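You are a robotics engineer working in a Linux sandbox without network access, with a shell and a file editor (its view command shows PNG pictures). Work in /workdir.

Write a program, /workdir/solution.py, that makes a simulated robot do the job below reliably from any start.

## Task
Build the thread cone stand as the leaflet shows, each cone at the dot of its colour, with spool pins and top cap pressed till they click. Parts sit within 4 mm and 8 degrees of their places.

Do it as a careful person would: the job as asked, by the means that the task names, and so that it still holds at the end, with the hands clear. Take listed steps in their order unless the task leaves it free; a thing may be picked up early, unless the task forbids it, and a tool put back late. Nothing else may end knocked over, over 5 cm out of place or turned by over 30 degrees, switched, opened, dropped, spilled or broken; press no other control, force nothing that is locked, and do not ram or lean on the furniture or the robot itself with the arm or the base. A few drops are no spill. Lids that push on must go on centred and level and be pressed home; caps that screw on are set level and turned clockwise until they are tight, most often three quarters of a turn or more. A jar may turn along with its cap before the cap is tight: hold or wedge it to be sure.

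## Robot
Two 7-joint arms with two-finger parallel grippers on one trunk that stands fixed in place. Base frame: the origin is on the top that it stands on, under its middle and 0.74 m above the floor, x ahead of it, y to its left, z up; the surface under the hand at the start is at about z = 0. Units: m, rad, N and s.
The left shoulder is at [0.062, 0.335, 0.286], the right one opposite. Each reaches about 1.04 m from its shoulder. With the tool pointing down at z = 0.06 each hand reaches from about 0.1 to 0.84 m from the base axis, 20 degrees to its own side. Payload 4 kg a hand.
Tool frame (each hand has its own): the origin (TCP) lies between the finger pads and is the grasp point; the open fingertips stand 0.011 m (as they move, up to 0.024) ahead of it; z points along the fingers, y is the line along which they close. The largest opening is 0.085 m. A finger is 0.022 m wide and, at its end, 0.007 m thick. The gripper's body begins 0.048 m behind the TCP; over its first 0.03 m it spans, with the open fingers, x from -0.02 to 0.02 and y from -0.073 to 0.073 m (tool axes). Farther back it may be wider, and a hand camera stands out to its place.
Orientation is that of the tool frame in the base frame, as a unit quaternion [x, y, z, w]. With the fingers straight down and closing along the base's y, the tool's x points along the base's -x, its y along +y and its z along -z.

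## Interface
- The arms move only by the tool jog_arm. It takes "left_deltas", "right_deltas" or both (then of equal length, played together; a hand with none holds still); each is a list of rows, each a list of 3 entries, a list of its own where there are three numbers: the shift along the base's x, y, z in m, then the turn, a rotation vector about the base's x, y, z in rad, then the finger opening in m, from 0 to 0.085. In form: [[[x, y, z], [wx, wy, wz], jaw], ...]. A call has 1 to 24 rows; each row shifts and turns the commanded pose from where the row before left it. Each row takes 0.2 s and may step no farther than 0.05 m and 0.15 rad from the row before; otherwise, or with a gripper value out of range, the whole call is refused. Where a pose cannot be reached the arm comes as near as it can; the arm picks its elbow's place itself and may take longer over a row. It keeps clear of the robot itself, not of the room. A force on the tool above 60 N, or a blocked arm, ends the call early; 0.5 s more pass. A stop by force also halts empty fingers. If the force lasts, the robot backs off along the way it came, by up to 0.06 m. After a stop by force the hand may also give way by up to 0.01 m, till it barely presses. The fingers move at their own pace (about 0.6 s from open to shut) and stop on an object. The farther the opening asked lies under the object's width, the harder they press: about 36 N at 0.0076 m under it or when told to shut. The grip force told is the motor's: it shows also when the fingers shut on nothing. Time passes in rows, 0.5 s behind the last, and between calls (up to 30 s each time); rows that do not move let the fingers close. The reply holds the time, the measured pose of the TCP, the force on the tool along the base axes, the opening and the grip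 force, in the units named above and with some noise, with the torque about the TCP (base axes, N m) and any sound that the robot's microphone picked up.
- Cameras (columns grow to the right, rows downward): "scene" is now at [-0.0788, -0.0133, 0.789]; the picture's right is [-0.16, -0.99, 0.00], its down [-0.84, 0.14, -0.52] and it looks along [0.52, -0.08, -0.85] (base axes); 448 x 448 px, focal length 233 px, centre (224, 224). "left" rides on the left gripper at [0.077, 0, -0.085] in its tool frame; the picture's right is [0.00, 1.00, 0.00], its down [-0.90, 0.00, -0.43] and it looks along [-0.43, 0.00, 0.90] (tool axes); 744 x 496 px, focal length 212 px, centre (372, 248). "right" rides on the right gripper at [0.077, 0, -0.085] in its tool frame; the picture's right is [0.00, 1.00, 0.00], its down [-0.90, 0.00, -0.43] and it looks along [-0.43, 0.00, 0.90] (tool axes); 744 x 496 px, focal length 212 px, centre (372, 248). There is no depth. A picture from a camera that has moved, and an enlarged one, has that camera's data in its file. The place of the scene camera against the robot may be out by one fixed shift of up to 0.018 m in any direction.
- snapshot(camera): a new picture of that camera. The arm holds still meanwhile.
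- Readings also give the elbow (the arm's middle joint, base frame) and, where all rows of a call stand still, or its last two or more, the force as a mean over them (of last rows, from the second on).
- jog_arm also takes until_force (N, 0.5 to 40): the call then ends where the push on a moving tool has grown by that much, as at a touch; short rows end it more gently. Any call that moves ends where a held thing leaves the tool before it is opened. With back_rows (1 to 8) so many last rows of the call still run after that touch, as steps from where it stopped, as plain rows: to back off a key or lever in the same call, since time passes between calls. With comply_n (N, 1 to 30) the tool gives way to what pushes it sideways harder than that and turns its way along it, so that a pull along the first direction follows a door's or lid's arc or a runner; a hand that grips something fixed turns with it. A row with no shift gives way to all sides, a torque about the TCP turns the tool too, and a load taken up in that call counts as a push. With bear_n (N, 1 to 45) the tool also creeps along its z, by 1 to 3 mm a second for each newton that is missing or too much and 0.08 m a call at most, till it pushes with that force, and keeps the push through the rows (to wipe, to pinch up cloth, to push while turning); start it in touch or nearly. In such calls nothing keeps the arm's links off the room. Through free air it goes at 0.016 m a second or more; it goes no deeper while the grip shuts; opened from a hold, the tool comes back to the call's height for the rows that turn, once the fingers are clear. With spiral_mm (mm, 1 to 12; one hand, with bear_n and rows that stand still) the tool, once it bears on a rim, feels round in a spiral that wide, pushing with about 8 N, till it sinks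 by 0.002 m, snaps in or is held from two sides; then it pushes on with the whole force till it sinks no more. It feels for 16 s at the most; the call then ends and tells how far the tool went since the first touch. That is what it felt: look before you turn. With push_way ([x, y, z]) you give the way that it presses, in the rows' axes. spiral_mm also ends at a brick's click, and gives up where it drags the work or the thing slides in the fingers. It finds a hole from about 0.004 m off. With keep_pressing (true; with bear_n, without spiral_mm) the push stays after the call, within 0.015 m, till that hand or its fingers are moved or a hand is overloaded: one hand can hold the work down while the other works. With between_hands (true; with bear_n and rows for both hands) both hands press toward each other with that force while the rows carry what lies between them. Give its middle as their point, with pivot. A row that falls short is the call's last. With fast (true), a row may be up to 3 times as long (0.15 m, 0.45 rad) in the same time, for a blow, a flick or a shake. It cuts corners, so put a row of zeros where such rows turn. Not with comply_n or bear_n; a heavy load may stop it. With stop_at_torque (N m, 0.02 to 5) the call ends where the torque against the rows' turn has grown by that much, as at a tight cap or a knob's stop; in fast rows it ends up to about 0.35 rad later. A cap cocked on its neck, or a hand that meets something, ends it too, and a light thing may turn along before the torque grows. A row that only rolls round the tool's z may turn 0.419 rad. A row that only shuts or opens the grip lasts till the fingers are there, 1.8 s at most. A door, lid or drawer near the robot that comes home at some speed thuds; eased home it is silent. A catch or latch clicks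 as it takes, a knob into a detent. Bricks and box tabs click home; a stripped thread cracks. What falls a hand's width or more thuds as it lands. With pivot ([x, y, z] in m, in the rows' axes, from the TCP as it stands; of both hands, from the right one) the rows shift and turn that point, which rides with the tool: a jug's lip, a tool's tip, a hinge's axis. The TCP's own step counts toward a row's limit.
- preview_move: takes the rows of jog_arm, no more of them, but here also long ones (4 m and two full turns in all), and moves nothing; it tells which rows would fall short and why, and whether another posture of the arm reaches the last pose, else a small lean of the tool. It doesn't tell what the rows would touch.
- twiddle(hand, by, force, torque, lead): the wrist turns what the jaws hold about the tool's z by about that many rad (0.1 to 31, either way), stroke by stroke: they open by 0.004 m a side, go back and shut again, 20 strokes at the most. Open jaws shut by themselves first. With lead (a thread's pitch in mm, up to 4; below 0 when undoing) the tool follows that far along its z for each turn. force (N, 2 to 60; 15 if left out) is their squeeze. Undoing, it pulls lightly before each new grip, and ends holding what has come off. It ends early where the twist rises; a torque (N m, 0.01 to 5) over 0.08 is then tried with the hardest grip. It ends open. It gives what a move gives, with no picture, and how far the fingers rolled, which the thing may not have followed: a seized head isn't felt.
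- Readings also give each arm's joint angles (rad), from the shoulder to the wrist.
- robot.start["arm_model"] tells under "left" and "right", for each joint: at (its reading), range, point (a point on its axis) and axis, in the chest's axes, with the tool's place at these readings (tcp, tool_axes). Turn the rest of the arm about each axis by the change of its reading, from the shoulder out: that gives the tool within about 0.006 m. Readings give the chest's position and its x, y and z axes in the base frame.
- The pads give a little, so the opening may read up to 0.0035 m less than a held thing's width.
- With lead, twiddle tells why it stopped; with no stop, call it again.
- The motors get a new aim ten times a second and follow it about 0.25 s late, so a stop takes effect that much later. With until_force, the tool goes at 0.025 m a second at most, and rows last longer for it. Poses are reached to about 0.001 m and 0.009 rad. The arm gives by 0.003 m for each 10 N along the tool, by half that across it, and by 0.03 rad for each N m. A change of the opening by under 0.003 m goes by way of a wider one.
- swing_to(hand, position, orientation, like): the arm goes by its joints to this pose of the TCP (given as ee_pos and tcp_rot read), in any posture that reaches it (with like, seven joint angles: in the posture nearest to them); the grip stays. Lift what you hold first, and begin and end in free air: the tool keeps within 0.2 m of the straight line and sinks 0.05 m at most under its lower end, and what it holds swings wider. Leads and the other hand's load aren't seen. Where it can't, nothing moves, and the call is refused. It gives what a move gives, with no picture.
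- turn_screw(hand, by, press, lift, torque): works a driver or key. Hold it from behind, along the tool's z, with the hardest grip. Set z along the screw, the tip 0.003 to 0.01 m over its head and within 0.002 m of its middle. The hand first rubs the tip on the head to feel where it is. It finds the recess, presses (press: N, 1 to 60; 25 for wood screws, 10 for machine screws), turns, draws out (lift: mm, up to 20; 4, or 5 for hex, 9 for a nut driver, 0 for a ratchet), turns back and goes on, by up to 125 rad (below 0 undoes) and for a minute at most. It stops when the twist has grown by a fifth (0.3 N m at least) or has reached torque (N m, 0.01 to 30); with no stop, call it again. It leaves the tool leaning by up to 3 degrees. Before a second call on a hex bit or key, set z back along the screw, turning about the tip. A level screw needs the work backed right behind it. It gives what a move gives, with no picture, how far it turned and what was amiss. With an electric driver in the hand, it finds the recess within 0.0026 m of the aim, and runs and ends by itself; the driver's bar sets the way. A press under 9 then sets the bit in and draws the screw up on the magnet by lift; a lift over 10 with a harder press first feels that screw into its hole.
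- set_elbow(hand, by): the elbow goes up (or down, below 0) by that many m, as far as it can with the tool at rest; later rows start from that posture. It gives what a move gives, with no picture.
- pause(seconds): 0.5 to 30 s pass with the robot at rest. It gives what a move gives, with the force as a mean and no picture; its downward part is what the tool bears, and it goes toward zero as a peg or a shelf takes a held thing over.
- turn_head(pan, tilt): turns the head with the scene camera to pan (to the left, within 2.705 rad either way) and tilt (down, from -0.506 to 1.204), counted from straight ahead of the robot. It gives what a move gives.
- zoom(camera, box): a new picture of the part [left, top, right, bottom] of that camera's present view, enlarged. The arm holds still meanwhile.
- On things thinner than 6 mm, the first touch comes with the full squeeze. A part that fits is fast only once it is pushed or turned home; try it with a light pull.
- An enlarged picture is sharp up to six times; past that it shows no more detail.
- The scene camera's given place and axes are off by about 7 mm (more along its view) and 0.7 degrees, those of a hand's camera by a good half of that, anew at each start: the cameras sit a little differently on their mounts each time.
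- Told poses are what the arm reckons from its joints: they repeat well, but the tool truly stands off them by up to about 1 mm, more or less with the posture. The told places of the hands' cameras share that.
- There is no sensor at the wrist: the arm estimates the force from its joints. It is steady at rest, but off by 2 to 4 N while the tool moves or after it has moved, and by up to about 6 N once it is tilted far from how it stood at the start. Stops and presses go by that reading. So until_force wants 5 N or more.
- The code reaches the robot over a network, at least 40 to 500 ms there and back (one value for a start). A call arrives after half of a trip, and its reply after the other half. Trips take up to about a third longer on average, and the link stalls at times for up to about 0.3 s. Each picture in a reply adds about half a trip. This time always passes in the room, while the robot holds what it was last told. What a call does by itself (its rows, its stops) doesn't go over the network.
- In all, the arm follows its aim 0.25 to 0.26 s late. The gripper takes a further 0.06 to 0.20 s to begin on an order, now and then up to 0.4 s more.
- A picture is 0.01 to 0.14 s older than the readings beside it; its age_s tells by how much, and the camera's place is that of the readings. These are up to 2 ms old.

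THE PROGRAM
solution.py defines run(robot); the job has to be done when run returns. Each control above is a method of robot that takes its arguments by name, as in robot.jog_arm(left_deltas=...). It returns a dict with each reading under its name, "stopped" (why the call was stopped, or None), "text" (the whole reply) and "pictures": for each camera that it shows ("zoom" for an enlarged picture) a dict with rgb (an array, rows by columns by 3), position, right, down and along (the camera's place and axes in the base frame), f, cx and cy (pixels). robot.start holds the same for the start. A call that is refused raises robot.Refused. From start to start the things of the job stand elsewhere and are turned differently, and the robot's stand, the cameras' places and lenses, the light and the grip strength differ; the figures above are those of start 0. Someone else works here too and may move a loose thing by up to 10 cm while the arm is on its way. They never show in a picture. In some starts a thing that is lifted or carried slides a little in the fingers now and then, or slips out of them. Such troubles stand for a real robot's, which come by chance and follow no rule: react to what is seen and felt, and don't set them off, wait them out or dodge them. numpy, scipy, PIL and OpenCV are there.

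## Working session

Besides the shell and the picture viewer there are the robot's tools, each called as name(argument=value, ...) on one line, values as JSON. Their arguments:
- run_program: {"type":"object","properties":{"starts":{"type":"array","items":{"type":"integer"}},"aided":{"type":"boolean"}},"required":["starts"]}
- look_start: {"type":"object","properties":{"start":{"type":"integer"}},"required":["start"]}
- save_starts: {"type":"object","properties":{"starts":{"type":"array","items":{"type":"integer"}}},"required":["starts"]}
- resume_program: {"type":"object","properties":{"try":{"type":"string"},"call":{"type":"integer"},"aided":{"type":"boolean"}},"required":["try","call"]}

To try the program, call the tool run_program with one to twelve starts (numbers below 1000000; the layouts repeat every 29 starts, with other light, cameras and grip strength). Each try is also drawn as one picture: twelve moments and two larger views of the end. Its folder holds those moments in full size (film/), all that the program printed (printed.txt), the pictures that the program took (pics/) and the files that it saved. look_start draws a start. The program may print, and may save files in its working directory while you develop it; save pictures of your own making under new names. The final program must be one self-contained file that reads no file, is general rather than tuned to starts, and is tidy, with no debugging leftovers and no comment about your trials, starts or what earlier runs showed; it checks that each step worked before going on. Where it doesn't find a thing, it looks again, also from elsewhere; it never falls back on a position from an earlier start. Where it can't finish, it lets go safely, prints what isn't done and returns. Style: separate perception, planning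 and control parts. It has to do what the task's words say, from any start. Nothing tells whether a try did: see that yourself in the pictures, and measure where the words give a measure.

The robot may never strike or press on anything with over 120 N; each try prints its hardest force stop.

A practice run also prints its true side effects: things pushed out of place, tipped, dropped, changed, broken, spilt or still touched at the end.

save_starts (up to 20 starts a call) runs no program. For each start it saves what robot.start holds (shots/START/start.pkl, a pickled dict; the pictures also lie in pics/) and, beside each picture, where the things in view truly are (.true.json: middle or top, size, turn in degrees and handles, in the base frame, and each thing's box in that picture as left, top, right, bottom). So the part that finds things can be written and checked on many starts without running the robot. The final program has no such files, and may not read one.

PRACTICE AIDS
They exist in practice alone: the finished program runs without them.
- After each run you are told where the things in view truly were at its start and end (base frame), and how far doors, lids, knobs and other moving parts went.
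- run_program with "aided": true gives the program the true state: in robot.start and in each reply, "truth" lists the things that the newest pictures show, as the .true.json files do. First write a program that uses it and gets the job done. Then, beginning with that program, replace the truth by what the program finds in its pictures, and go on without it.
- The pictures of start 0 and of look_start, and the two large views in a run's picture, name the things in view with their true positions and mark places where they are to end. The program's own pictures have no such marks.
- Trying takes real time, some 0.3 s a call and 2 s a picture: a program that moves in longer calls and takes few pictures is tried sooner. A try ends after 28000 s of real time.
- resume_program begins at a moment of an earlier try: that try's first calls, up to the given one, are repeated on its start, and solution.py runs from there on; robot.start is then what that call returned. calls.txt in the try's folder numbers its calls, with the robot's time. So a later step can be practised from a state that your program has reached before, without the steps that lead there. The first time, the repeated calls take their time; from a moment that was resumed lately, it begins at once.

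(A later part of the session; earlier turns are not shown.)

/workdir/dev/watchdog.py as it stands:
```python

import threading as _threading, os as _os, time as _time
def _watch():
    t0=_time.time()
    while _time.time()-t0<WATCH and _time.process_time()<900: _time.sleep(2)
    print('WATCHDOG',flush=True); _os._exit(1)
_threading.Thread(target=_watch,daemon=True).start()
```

View /workdir/m1.png

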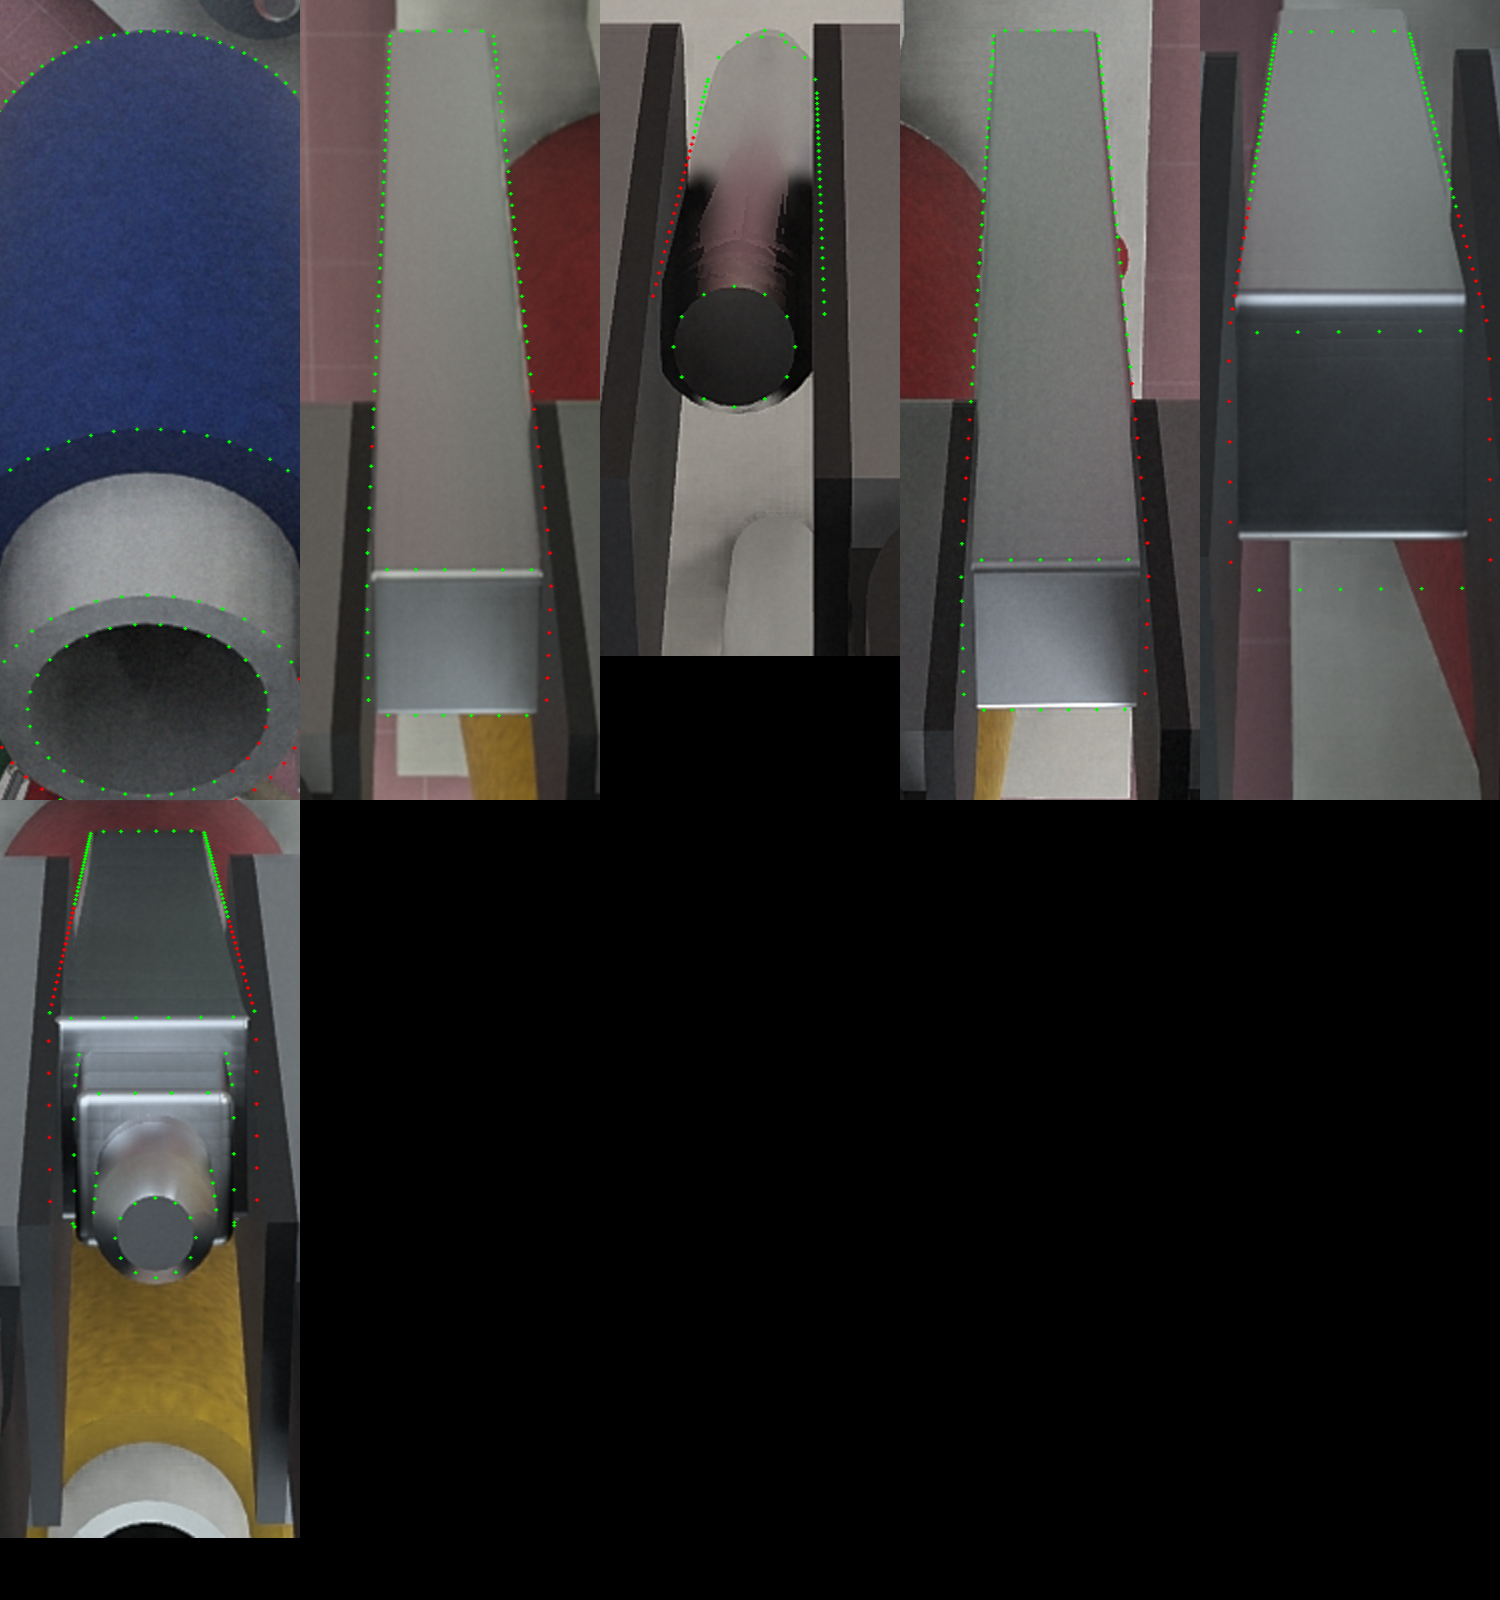

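```bash
cd /workdir; wc -l src/*.py dev/*.py; ls runs; cat dev/build.sh
```

```text
    20 src/a_head.py
   246 src/b_geometry.py
   144 src/c_shapes.py
   177 src/d_fit.py
   113 src/e_colour.py
   124 src/f_parts.py
   252 src/g_bench.py
   107 src/h_chain.py
   266 src/i_plan.py
   132 src/m_control.py
   442 src/p_job.py
    32 dev/ba0.py
    41 dev/cols.py
    63 dev/dims.py
    24 dev/drop_test.py
     5 dev/ed.py
    34 dev/exp1.py
    47 dev/exp2.py
    17 dev/exp3.py
    15 dev/exp_base.py
    11 dev/fits.py
    28 dev/heldset.py
    26 dev/ik_test.py
   124 dev/ksim.py
    29 dev/lay.py
    38 dev/lib.py
    35 dev/meas.py
    12 dev/mix.py
    23 dev/odd.py
     6 dev/show.py
     2 dev/survey_only.py
    15 dev/t1.py
    11 dev/t10.py
    11 dev/t11.py
     9 dev/t12.py
    19 dev/t13.py
    12 dev/t14.py
    15 dev/t15.py
    10 dev/t2.py
    20 dev/t3.py
    21 dev/t4.py
    18 dev/t5.py
    20 dev/t6.py
    19 dev/t7.py
    10 dev/t8.py
    12 dev/t9.py
    90 dev/trace.py
     7 dev/watchdog.py
  2954 total
002_start1
003_start0
004_start0
005_start0
006_start0
007_start0
008_start0
009_start1
010_start1
011_start1
012_start1
013_start1
014_start12
014_start2
014_start7
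015_start1
016_start1
017_start0
017_start11
017_start12
017_start13
017_start17
017_start3
#!/bin/bash
# usage: [WATCH=seconds] build.sh [extra files...]   (with extra files a watchdog is added)
cd /workdir; cat src/[a-y]_*.py "$@" > solution.py
if [ $# -gt 0 ]; then echo -e "\nWATCH=${WATCH:-3000}" >> solution.py; cat dev/watchdog.py >> solution.py; fi
python3 -c "import ast;ast.parse(open('solution.py').read())"
```

```bash
cd /workdir; cat src/a_head.py src/b_geometry.py src/c_shapes.py src/d_fit.py
```

```text
"""Builds the thread cone stand of the leaflet.

The file has five parts: geometry (poses, solids, the parts' shapes), perception (pictures to
poses), planning (reach, clearance, choice of grasps), control (the arms) and the job itself.
Lengths are in metres and angles in radians; poses are in the base frame unless named otherwise.
"""
import contextlib
import copy
import functools
import itertools
from collections import Counter, namedtuple
from dataclasses import dataclass, field

import cv2
import numpy as np
from scipy.ndimage import maximum_filter1d
from scipy.optimize import least_squares
from scipy.spatial import ConvexHull
from scipy.spatial.transform import Rotation

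# ======================================================================================
# Geometry
# ======================================================================================

X, Y, Z = np.eye(3)


def unit(v):
    return np.asarray(v, float) / np.maximum(np.linalg.norm(v, axis=-1, keepdims=True), 1e-12)


def rot(rotvec):
    return Rotation.from_rotvec(rotvec).as_matrix()


def rotvec_of(matrix):
    return Rotation.from_matrix(matrix).as_rotvec()


def angle_of(matrix):
    return np.arccos(np.clip((np.trace(matrix, axis1=-2, axis2=-1) - 1) / 2, -1, 1))


def rot_between(a, b):
    """The least rotation that takes the unit vector a to the unit vector b."""
    axis = np.cross(a, b)
    return rot(unit(axis) * np.arctan2(np.linalg.norm(axis), a @ b))


def wrap(angle, period=2 * np.pi):
    return (angle + period / 2) % period - period / 2


def compass(count, span=2 * np.pi):
    return np.arange(count) * span / count


class Pose:
    """A place p and an orientation R, whose columns are the frame's axes; or an array of them."""

    def __init__(self, p=(0, 0, 0), R=np.eye(3)):
        p, R = np.asarray(p, float), np.asarray(R, float)
        batch = np.broadcast_shapes(p.shape[:-1], R.shape[:-2])
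        self.p, self.R = np.broadcast_to(p, batch + (3,)), np.broadcast_to(R, batch + (3, 3))

    def __matmul__(self, other):
        return Pose(self.p + (self.R @ other.p[..., None])[..., 0], self.R @ other.R)

    def __getitem__(self, index):
        return Pose(self.p[index], self.R[index])

    def __iter__(self):
        return (self[i] for i in range(len(self.p)))

    def flat(self):
        return Pose(self.p.reshape(-1, 3), self.R.reshape(-1, 3, 3))

    def inverse(self):
        back = self.R.swapaxes(-1, -2)
        return Pose(-(back @ self.p[..., None])[..., 0], back)

    def to_world(self, points):
        return np.asarray(points) @ self.R.swapaxes(-1, -2) + (self.p[..., None, :] if self.p.ndim > 1 else self.p)

    def to_local(self, points):
        return (np.asarray(points) - self.p) @ self.R

    def shifted(self, by):
        return Pose(self.p + by, self.R)

    def at_height(self, z):
        return self.shifted(np.multiply.outer(z - self.p[..., 2], Z))

    def turned_about(self, point, turn):
        return Pose(point + turn @ (self.p - point), turn @ self.R)

    @property
    def axis(self):
        return self.R[..., 2]

    @property
    def tilt(self):
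        return np.arccos(np.clip(self.R[..., 2, 2], -1, 1))

    @property
    def yaw(self):
        return np.arctan2(self.R[..., 1, 0], self.R[..., 0, 0])


def stack(poses):
    poses = [pose.flat() for pose in poses]
    return Pose(np.concatenate([pose.p for pose in poses]), np.concatenate([pose.R for pose in poses]))


def upright(p, yaw=0.0):
    return Pose(p, rot(np.multiply.outer(yaw, Z)))


def circle(radius, z, count=24, centre=(0, 0)):
    a = compass(count)
    return np.c_[centre[0] + radius * np.cos(a), centre[1] + radius * np.sin(a), np.full(count, z)]


def rectangle(hx, hy, z, centre=(0, 0)):
    return np.array([[centre[0] + sx * hx, centre[1] + sy * hy, z]
                     for sx, sy in ((-1, -1), (1, -1), (1, 1), (-1, 1))])


def outline(corners):
    """The sides of a closed polygon, as pairs of end points."""
    return list(zip(corners, np.roll(corners, -1, axis=0)))


class Solid:
    """A convex body, with the straight edges, rims and cone walls that show in a picture."""

    def __init__(self, corners, lines=(), rings=(), walls=()):
        self.corners = np.asarray(corners, float)
        hull = ConvexHull(self.corners)
        self.planes, self.triangles = np.unique(hull.equations.round(7), axis=0), self.corners[hull.simplices]
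        self.lines, self.rings, self.walls = list(lines), list(rings), list(walls)

    def distance(self, points):
        """A lower bound of each point's distance from the body; below 0 inside it."""
        return (points @ self.planes[:, :3].T + self.planes[:, 3]).max(axis=-1)

    def hides(self, points, eye, skin):
        """Whether the body, grown by skin, lies between each point and the eye."""
        start = points @ self.planes[:, :3].T + self.planes[:, 3] - skin
        slope = (eye - points) @ self.planes[:, :3].T
        cross = -start / np.where(np.abs(slope) < 1e-12, 1e-12, slope)
        enter = np.where(slope < 0, cross, 0).max(axis=-1).clip(0)
        leave = np.where(slope >= 0, cross, 1).min(axis=-1).clip(None, 1)
        return enter < leave

    def surface(self, spacing):
        """Points spread over the surface; corners come first."""
        count = int(np.ptp(self.corners, axis=0).max() / spacing * 1.5) + 1
        shares = np.array([(i, j, count - i - j) for i in range(count + 1) for j in range(count + 1 - i)]) / count
        points = np.r_[self.corners, (shares @ self.triangles).reshape(-1, 3)]
        return points[np.unique(np.rint(points / spacing), axis=0, return_index=True)[1]]


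def block(hx, hy, z0, z1, centre=(0, 0)):
    low, high = rectangle(hx, hy, z0, centre), rectangle(hx, hy, z1, centre)
    return Solid(np.r_[low, high], lines=outline(low) + outline(high) + list(zip(low, high)))


def turned(profile, rims=(0, -1), count=24):
    """A convex body of revolution from (radius, z) pairs; rims lists the ones with a sharp edge."""
    return Solid(np.concatenate([circle(r, z, count) for r, z in profile]),
                 rings=[(*profile[i], 0, 0) for i in rims], walls=list(zip(profile, profile[1:])))


def prism(half_x, profile):
    return Solid([(x, y, z) for x in (-half_x, half_x) for y, z in profile])


def rod(a, b, radius):
    """A thick straight piece with rounded ends."""
    ball = np.concatenate([circle(0.7, -0.7, 4), circle(1, 0, 8), circle(0.7, 0.7, 4), [Z, -Z]]) * radius
    return Solid(np.r_[ball + a, ball + b])


class Shape:
    """A rigid thing: solids and marks (circles and lines on their faces), z up from its foot."""

    def __init__(self, solids, rings=(), lines=()):
        self.solids = solids
        self.rings = [r for s in solids for r in s.rings] + list(rings)
        self.lines = [line for s in solids for line in s.lines] + list(lines)
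        self.walls = [w for s in solids for w in s.walls]
        self.corners = np.concatenate([s.corners for s in solids])
        self.height = self.corners[:, 2].max()
        self.middle = Z * self.height / 2
        self.radius = np.linalg.norm(self.corners - self.middle, axis=1).max()

    def surface(self):
        return np.concatenate([s.surface(0.005) for s in self.solids])

    def edges(self, eye, spacing):
        """Points along the edges that show from the eye (own frame), and their directions."""
        lines = list(self.lines)
        for (r0, z0), (r1, z1) in self.walls:
            cosine = (r0 + (r1 - r0) * (eye[2] - z0) / (z1 - z0)) / max(np.hypot(*eye[:2]), 1e-9)
            if abs(cosine) < 1:
                for a in np.arctan2(eye[1], eye[0]) + np.array([-1, 1]) * np.arccos(cosine):
                    out = np.array([np.cos(a), np.sin(a), 0])
                    lines.append((r0 * out + z0 * Z, r1 * out + z1 * Z))
        points, directions = [], []
        for a, b in lines:
            count = int(np.clip(np.linalg.norm(b - a) / spacing, 2, 40))
            points.append(a + np.outer((np.arange(count) + 0.7) / (count + 0.4), b - a))
            directions.append(np.tile(unit(b - a), (count, 1)))
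        for r, z, x, y in self.rings:
            ring = circle(r, z, int(np.clip(2 * np.pi * r / spacing, 12, 90)), (x, y))
            points.append(ring)
            directions.append(np.cross(Z, ring - [x, y, z]) / r)
        points, directions = np.concatenate(points), np.concatenate(directions)
        shown = ~self.hides(points, eye, -0.00005)
        return points[shown], directions[shown]

    def hides(self, points, eye, skin):
        return np.any([s.hides(points, eye, skin) for s in self.solids], axis=0)

    def distance(self, points):
        return np.min([s.distance(points) for s in self.solids], axis=0)


class Relief:
    """The height of what stands on each spot of the table; bodies are (shape, pose) pairs."""

    CORNER, EXTENT = np.array([-0.3, -1.0]), np.array([1.6, 2.0])

    def __init__(self, bodies, margin, floor=0.0):
        self.cell = max(0.0015, margin / 4)
        self.heights = np.full((self.EXTENT / self.cell).astype(int), floor + margin, np.float32)
        for shape, pose in bodies:
            for solid in shape.solids:
                self._raise(solid, pose, margin)

    def _index(self, points):
        return np.rint((points[..., :2] - self.CORNER) / self.cell).astype(int).clip(0, np.add(self.heights.shape, -1))

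    def _raise(self, solid, pose, margin):
        corners = pose.to_world(solid.corners)
        low, high = self._index(corners.min(axis=0) - margin), self._index(corners.max(axis=0) + margin) + 1
        x, y = (self.CORNER[i] + self.cell * np.arange(low[i], high[i]) for i in (0, 1))
        normals = solid.planes[:, :3] @ pose.R.T
        rise = np.where(np.abs(normals[:, 2]) < 1e-6, 1e-6, normals[:, 2])
        z = (margin - solid.planes[:, 3] + normals @ pose.p
             - x[:, None, None] * normals[:, 0] - y[:, None] * normals[:, 1]) / rise
        top = np.minimum(z[..., rise > 0].min(axis=-1), corners[:, 2].max() + margin)
        patch = self.heights[low[0]:high[0], low[1]:high[1]]
        np.maximum(patch, np.where(top > z[..., rise < 0].max(axis=-1), top, 0), out=patch)

    def under(self, points):
        index = self._index(points)
        return self.heights[index[..., 0], index[..., 1]]

    def lack(self, points):
        """How far each set of points must rise to be clear; below 0 where it is."""
        return (self.under(points) - points[..., 2]).max(axis=-1)


COLOURS = ("yellow", "red", "green", "blue")

# The project board, a pink mat with a rack: x runs along the rack, y points to the leaflet.
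MAT_TOP = 0.006
MAT_HALF = (0.336, 0.195)
RACK_Y = 0.095
PIN_SLOTS, MAST_SLOTS = (-0.125, -0.075, 0.075, 0.125), (-0.025, 0.025)
PIN_SLOT_FLOOR = 0.013
BOARD = Shape([block(*MAT_HALF, 0, MAT_TOP)]
              + [block(half, 0.018, MAT_TOP - 0.001, 0.0265, (side * x, RACK_Y))
                 for half, x in ((0.02, 0.025), (0.046, 0.097)) for side in (-1, 1)])
LEAFLET = Shape([prism(0.215, [(0.2, 0), (0.352, 0.27), (0.365, 0.27), (0.4, 0)])])

# The table round the board, and the wall that it stands against.
TABLE_LOW, TABLE_HIGH = np.array([-0.7, -0.45]), np.array([0.57, 0.4])
WALL_Y = 0.425
WALL = Shape([block(1.3, 0.2, 0, 1.4, (0, WALL_Y + 0.2))])

# The base plate: its origin is under the mast socket, x runs along the row of holes and y points
# away from the coloured dots.
PLATE_TOP, SOCKET_TOP = 0.018, 0.044
HOLES_X = (-0.118, -0.048, 0.048, 0.118)
DOTS_Y, DOT_RADIUS = -0.039, 0.006
PLATE = Shape([block(0.155, 0.044, 0, PLATE_TOP, (0, -0.004)), block(0.012, 0.012, PLATE_TOP - 0.001, SOCKET_TOP)],
              rings=[(r, PLATE_TOP, x, y) for x in HOLES_X for r, y in ((0.003, 0), (DOT_RADIUS, DOTS_Y))],
              lines=outline(rectangle(0.0063, 0.0063, SOCKET_TOP)))

BAR_SOLIDS = [block(0.132, 0.008, 0.0001, 0.0099), block(0.012, 0.011, 0, 0.01)]
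BAR_EYELETS = [(r, z, x, 0) for x in HOLES_X for r in (0.0027, 0.0056) for z in (0, 0.01)]
BAR_WITH_PEG = Shape(BAR_SOLIDS + [turned([(0.003, 0.009), (0.003, 0.0173), (0.0019, 0.0187)], rims=(2,))],
                     rings=BAR_EYELETS)


@dataclass(eq=False)
class Kind:
    """A sort of part.

    The fingers may hold it between the heights of zone and aim at the height grip, where it is
    width thick. It looks the same in so many turns round its axis, and upside down if two_ended;
    on its side its axis dips by slope. Slim parts come in the rack. The first solid of its shape is
    of the material. Spare grips are (x, width) pairs, off its axis.
    """
    name: str
    shape: Shape
    material: str
    width: float
    grip: float
    zone: tuple
    turns: int = 24
    two_ended: bool = False
    slope: float = 0.0
    slim: bool = False
    spare_grips: tuple = ()

    @property
    def round(self):
        return self.turns > 4

    def symmetries(self):
        turns = upright(np.zeros(3), compass(self.turns))
        return stack([turns] + [turns @ Pose(Z * self.shape.height, rot(np.pi * Y))] * self.two_ended)


PIN = Kind("spool pin", Shape([turned([(0.0045, 0.012), (0.0045, 0.0718), (0.003, 0.075)], rims=(0, 2)),
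                               turned([(0.003, 0), (0.003, 0.013)], rims=(0,))]),
           "steel", 0.009, 0.063, (0.04, 0.072), slim=True)
HOLDER = Kind("cone holder", Shape([turned([(0.0201, 0), (0.01655, 0.034)])],
                                   rings=[(0.0049, z, 0, 0) for z in (0, 0.034)]),
              "grey", 0.04, 0.019, (0.004, 0.034), slope=0.104)
CONE_SHAPE = Shape([turned([(0.0262, 0.0069), (0.0295, 0.0126), (0.0215, 0.0957), (0.019, 0.099)], rims=(1, 3)),
                    turned([(0.025, 0), (0.0129, 0.112)])], rings=[(0.0099, 0.112, 0, 0)])
CONES = {colour: Kind(colour + " cone", CONE_SHAPE, colour, 0.048, 0.083, (0.05, 0.096), slope=0.096)
         for colour in COLOURS}
LOWER_MAST = Kind("lower mast", Shape([block(0.006, 0.006, 0, 0.105)]),
                  "steel", 0.012, 0.093, (0.06, 0.105), turns=4, two_ended=True, slim=True)
JOINER = Kind("mast joiner", Shape([block(0.01, 0.01, 0, 0.048)],
                                   lines=outline(rectangle(0.0064, 0.0064, 0)) + outline(rectangle(0.0064, 0.0064, 0.048))),
              "black", 0.02, 0.034, (0.012, 0.048), turns=4, two_ended=True)
UPPER_MAST = Kind("upper mast", Shape([block(0.006, 0.006, 0, 0.0843), block(0.0042, 0.0042, 0.084, 0.0935),
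                                       turned([(0.003, 0.093), (0.003, 0.1016), (0.0019, 0.103)], rims=(2,))]),
                  "steel", 0.012, 0.071, (0.04, 0.084), turns=4, slim=True)
BAR = Kind("guide bar", Shape(BAR_SOLIDS, rings=BAR_EYELETS,
                              lines=outline(rectangle(0.0045, 0.0045, 0)) + outline(rectangle(0.0045, 0.0045, 0.01))),
           "black", 0.022, 0.005, (0, 0.01), turns=2, two_ended=True,
           spare_grips=tuple((x, 0.016) for x in (0.035, 0.06, 0.09, 0.12)))
CAP = Kind("top cap", Shape([turned([(0.011, 0), (0.011, 0.016), (0.01, 0.018), (0.007, 0.02)], rims=(0, 1))],
                            rings=[(0.0032, 0, 0, 0)]),
           "brass", 0.022, 0.010, (0.001, 0.016))
LOOSE_PARTS = [HOLDER] * 4 + list(CONES.values()) + [JOINER, BAR, CAP]
TALLEST = 0.125

# One step of the leaflet: the part's foot ends at (x, 0, z) in the plate's frame, after sliding
# down by entry; on is the step whose part takes it up, or None for the plate itself.
Step = namedtuple("Step", "kind x z entry on clicks", defaults=(None, False))


def leaflet_steps(dot_colours):
    pins = [Step(PIN, x, 0.006, 0.012, clicks=True) for x in HOLES_X]
    holders = [Step(HOLDER, pin.x, PLATE_TOP, 0.063, pin) for pin in pins]
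    cones = [Step(CONES[colour], pin.x, PLATE_TOP, 0.063, pin) for pin, colour in zip(pins, dot_colours)]
    lower = Step(LOWER_MAST, 0, PLATE_TOP, 0.026)
    joiner = Step(JOINER, 0, 0.101, 0.022, lower)
    upper = Step(UPPER_MAST, 0, 0.127, 0.022, joiner)
    bar = Step(BAR, 0, 0.2115, 0.0185, upper)
    cap = Step(CAP, 0, 0.2215, 0.0087, bar, clicks=True)
    return pins + holders + cones + [lower, joiner, upper, bar, cap]


# The robot's own head post and arm columns.
POST = Shape([turned([(0.046, 0), (0.046, 0.08)], count=12), block(0.078, 0.028, 0.07, 0.115),
              rod([0, 0, 0.1], [-0.08, 0, 0.72], 0.025)])
COLUMNS = Shape([rod([0.06, y, 0], [0.06, y, 0.3], 0.055) for y in (-0.333, 0.333)])


def fingertip_reach(opening):
    """How far the fingertips stand ahead of the TCP."""
    return np.sqrt(0.057 ** 2 - (opening / 2 - 0.006) ** 2) - 0.0328


@functools.lru_cache(maxsize=None)
def finger_shape(millimetres):
    """The pads, their links and the palm in the tool frame, at an opening."""
    gap, tip = millimetres / 2000, fingertip_reach(millimetres / 1000)
    pad = [(gap, tip), (gap + 0.0075, tip), (gap + 0.014, tip - 0.008), (gap + 0.014, tip - 0.0375), (gap, tip - 0.0375)]
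    links = [(gap, tip - 0.037), (gap + 0.016, tip - 0.036), (gap + 0.033, tip - 0.046),
             (0.064 + gap / 4, -0.09), (0, -0.1), (0, -0.048)]
    return Shape([prism(half, [(side * y, z) for y, z in profile])
                  for half, profile in ((0.011, pad), (0.019, links)) for side in (-1, 1)])


WRIST = Shape([turned([(0.045, -0.3), (0.038, -0.22), (0.038, -0.098)], count=12),
               block(0.03, 0.017, -0.12, -0.082, (0.07, 0)), block(0.014, 0.025, -0.122, -0.082, (-0.043, 0)),
               block(0.024, 0.047, -0.17, -0.136, (0.058, 0))])


@functools.lru_cache(maxsize=None)
def hand_points(*openings):
    """Points on the hand in the tool frame, with the fingers at each of the openings (mm)."""
    fingers = [solid.surface(0.007 if i < 2 else 0.014)
               for opening in openings for i, solid in enumerate(finger_shape(opening).solids)]
    return np.concatenate(fingers + [solid.surface(0.02) for solid in WRIST.solids])


# ======================================================================================
# Perception
# ======================================================================================

class View:
    """One picture with its camera; screens are (shape, pose) pairs that stand in its way."""

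    def __init__(self, picture, mount=Pose(), screens=()):
        axes = np.array([picture["right"], picture["down"], picture["along"]], float).T
        self.told = Pose(picture["position"], Rotation.from_matrix(axes).as_matrix())
        self.pose = self.told @ mount
        self.f = float(picture["f"])
        self.centre = np.array([picture["cx"], picture["cy"]]) - 0.5
        self.rgb = np.asarray(picture["rgb"], np.uint8)
        self.size = np.array(self.rgb.shape[1::-1])
        self.screens = list(screens)
        self.tone = np.log(cv2.GaussianBlur(self.rgb.astype(np.float32), (0, 0), 0.8) + 25)
        self.masks = {}

    def project(self, points):
        q = self.pose.to_local(points)
        return self.centre + self.f * q[..., :2] / np.maximum(q[..., 2:], 1e-3)

    def on_level(self, pixels, z):
        """Where the pixels' rays meet the level plane at height z."""
        flat = (np.asarray(pixels, float) - self.centre) / self.f
        rays = np.concatenate([flat, np.ones_like(flat[..., :1])], axis=-1) @ self.pose.R.T
        return self.pose.p + rays * (z - self.pose.p[2]) / np.minimum(rays[..., 2:], -1e-3)

    def scale(self, point):
        """Pixels per metre at a point."""
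        return self.f / np.maximum(self.pose.to_local(point)[..., 2], 0.02)

    def shows(self, points, screens=(), margin=3):
        """Which points are inside the picture and behind no screen."""
        pixels = self.project(points)
        inside = ((pixels > margin) & (pixels < self.size - margin)).all(axis=1)
        return inside & in_sight(points, self.pose.p, [*self.screens, *screens])

    def blind(self):
        """The pixels in which a screen hides the table."""
        grid = np.stack(np.meshgrid(*(np.arange(4, n, 8) for n in self.size)), axis=-1)
        hidden = ~in_sight(self.on_level(grid.reshape(-1, 2), 0.03), self.pose.p, self.screens)
        hidden = cv2.dilate(hidden.reshape(grid.shape[:2]).astype(np.uint8), np.ones((2, 2), np.uint8))
        return cv2.resize(hidden, tuple(self.size.tolist()), interpolation=cv2.INTER_NEAREST) > 0


def in_sight(points, eye, screens):
    """Which points no screen hides from the eye."""
    free = np.ones(len(points), bool)
    for shape, pose in screens:
        rays, middle = unit(points - eye), pose.to_world(shape.middle) - eye
        near = free & (np.linalg.norm(np.cross(rays, middle), axis=1) < shape.radius)
        if near.any():
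            free[near] = ~shape.hides(pose.to_local(points[near]), pose.to_local(eye), 0.0)
    return free


class EdgeSearch:
    """The colour steps that one view has across the edges of a shape at an expected pose."""

    def __init__(self, view, shape, pose, pivot, reach, screens):
        scale = view.scale(pose.to_world(shape.middle))
        local, along = shape.edges(pose.to_local(view.pose.p), max(6 / scale, shape.radius / 40))
        points, along = pose.to_world(local), along @ pose.R.T
        pixels = view.project(points)
        tangent = (view.project(points + 1e-4 * along) - pixels) / (1e-4 * scale)
        length = np.linalg.norm(tangent, axis=1)
        keep = view.shows(points, screens, 5) & (length > 0.12)
        self.total, self.scale = len(points), scale
        self.points, self.pixels = points[keep], pixels[keep]
        tangent = tangent[keep] / length[keep, None]
        self.normal = tangent[:, ::-1] * [1, -1]
        shifts = np.array([((view.project(self.points + 1e-5 * axis) - self.pixels) * self.normal).sum(axis=1)
                           for axis in np.eye(3)]).T / 1e-5
        self.jacobian = np.c_[shifts, np.cross(self.points - pivot, shifts)]
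        self.half = int(np.clip(reach * scale, 4, 110)) + 3
        self.steps = self._steps(view, tangent) if keep.any() else np.zeros((0, 2 * self.half + 1))

    def _steps(self, view, tangent):
        offsets = np.arange(-self.half - 3, self.half + 4)
        line = self.pixels[:, None] + offsets[None, :, None] * self.normal[:, None]
        profile = np.mean([cv2.remap(view.tone, (line + side * tangent[:, None]).astype(np.float32), None,
                                     cv2.INTER_LINEAR, borderMode=cv2.BORDER_REPLICATE)
                           for side in (-2, 0, 2)], axis=0)
        step = (profile[:, 4:-2] - profile[:, 2:-4] + 0.5 * (profile[:, 5:-1] - profile[:, 1:-5])) / 1.5
        grey = step.mean(axis=2, keepdims=True)
        return np.sqrt(grey[..., 0] ** 2 + 2 * ((step - grey) ** 2).sum(axis=2))

    def peaks(self):
        """For each edge point and whole offset: the strength (0 to 1) and true offset of a step."""
        before, here, after = self.steps[:, :-2], self.steps[:, 1:-1], self.steps[:, 2:]
        strength = np.where((here > before) & (here >= after), here ** 2 / (here ** 2 + 0.07 ** 2), 0)
        fraction = (after - before) / np.maximum(2 * (2 * here - before - after), 1e-9)
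        return strength, np.arange(1 - self.half, self.half) + fraction.clip(-0.5, 0.5)


# A fitted pose; shown is the share of its edges in view, support the share of those that the
# pictures bear out.
Fit = namedtuple("Fit", "pose support shown")


def search_offset(searches, basis, rng):
    """The change of pose, in units of its prior, that brings most edges onto colour steps."""
    best = np.zeros((1, basis.shape[1]))
    peaks = [s.peaks()[0].astype(np.float32) for s in searches]
    gains = [s.jacobian @ basis for s in searches]
    for spread, count, kept in ((1.0, 1500, 30), (0.3, 900, 15), (0.1, 600, 8), (0.04, 400, 1)):
        trials = best[rng.integers(len(best), size=count)] + spread * rng.normal(size=(count, best.shape[1]))
        trials = np.r_[best, trials]
        score = -0.004 * sum(map(len, peaks)) * (trials ** 2).sum(axis=1)
        for search, strength, gain in zip(searches, peaks, gains):
            width = max(1.2, 0.2 * spread * np.median(np.linalg.norm(gain, axis=1)))
            near = strength.copy()
            for k in range(1, min(int(2.5 * width) + 1, strength.shape[1])):
                weight = np.exp(-0.5 * (k / width) ** 2)
                near[:, k:] = np.maximum(near[:, k:], weight * strength[:, :-k])
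                near[:, :-k] = np.maximum(near[:, :-k], weight * strength[:, k:])
            near = np.pad(near, ((0, 0), (1, 1)))
            index = np.rint(trials @ gain.T + search.half).astype(int).clip(0, near.shape[1] - 1)
            score += near[np.arange(len(near)), index].sum(axis=1)
        best = trials[np.argsort(-score)[:kept]]
    return best[0]


def settle_offset(searches, basis, offset, noise):
    """Weighted least squares on the nearest colour steps; offset is the change made so far."""
    change = np.zeros_like(offset)
    peaks = [s.peaks() for s in searches]
    for width in (2.5, 1.5, 1.2):
        normal, rhs, held = np.eye(len(offset)), -offset.copy(), 0.0
        for search, (strength, place) in zip(searches, peaks):
            gain = search.jacobian @ basis
            blur = max(width, 0.00012 * width * search.scale)
            match = strength * np.exp(-0.5 * ((place - (gain @ change)[:, None]) / blur) ** 2)
            rows, nearest = np.arange(len(match)), match.argmax(axis=1)
            weight = match[rows, nearest] / (0.4 ** 2 + (noise * search.scale) ** 2) * min(1, 25 / len(rows))
            normal += gain.T @ (gain * weight[:, None])
            rhs += gain.T @ (weight * place[rows, nearest])
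            held += match[rows, nearest].sum()
        change = np.linalg.solve(normal, rhs)
    return change, held


def fit_shape(shape, pose, views, spread, axes=np.eye(3), pivot=None, screens=(), noise=0.0001):
    """Fits a shape's edges to the views, starting from pose.

    spread is how far it may be off: three shifts along the axes, three turns about them through
    the pivot. What has a spread of 0 is held fixed.
    """
    spread = np.asarray(spread, float)
    pivot = pose.to_world(shape.middle) if pivot is None else pivot
    basis = (np.kron(np.eye(2), axes) * spread)[:, spread > 0]
    offset = np.zeros(basis.shape[1])
    reach = 2.5 * max(spread[:3].max(), spread[3:].max() * shape.radius)
    rng = np.random.default_rng(0)

    def moved():
        change = basis @ offset
        return pose.turned_about(pivot, rot(change[3:])).shifted(change[:3]), pivot + change[:3]

    for stage in range(5):
        searches = [EdgeSearch(v, shape, *moved(), reach if stage == 0 else 0.001, screens) for v in views]
        total = sum(s.total for s in searches)
        searches = [s for s in searches if len(s.points) >= 6]
        if not searches:
            return Fit(pose, 0.0, 0.0)
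        if stage == 0:
            offset = search_offset(searches, basis, rng)
        else:
            change, held = settle_offset(searches, basis, offset, noise)
            offset = offset + change
    count = sum(len(s.points) for s in searches)
    return Fit(moved()[0], held / count, count / total)
```

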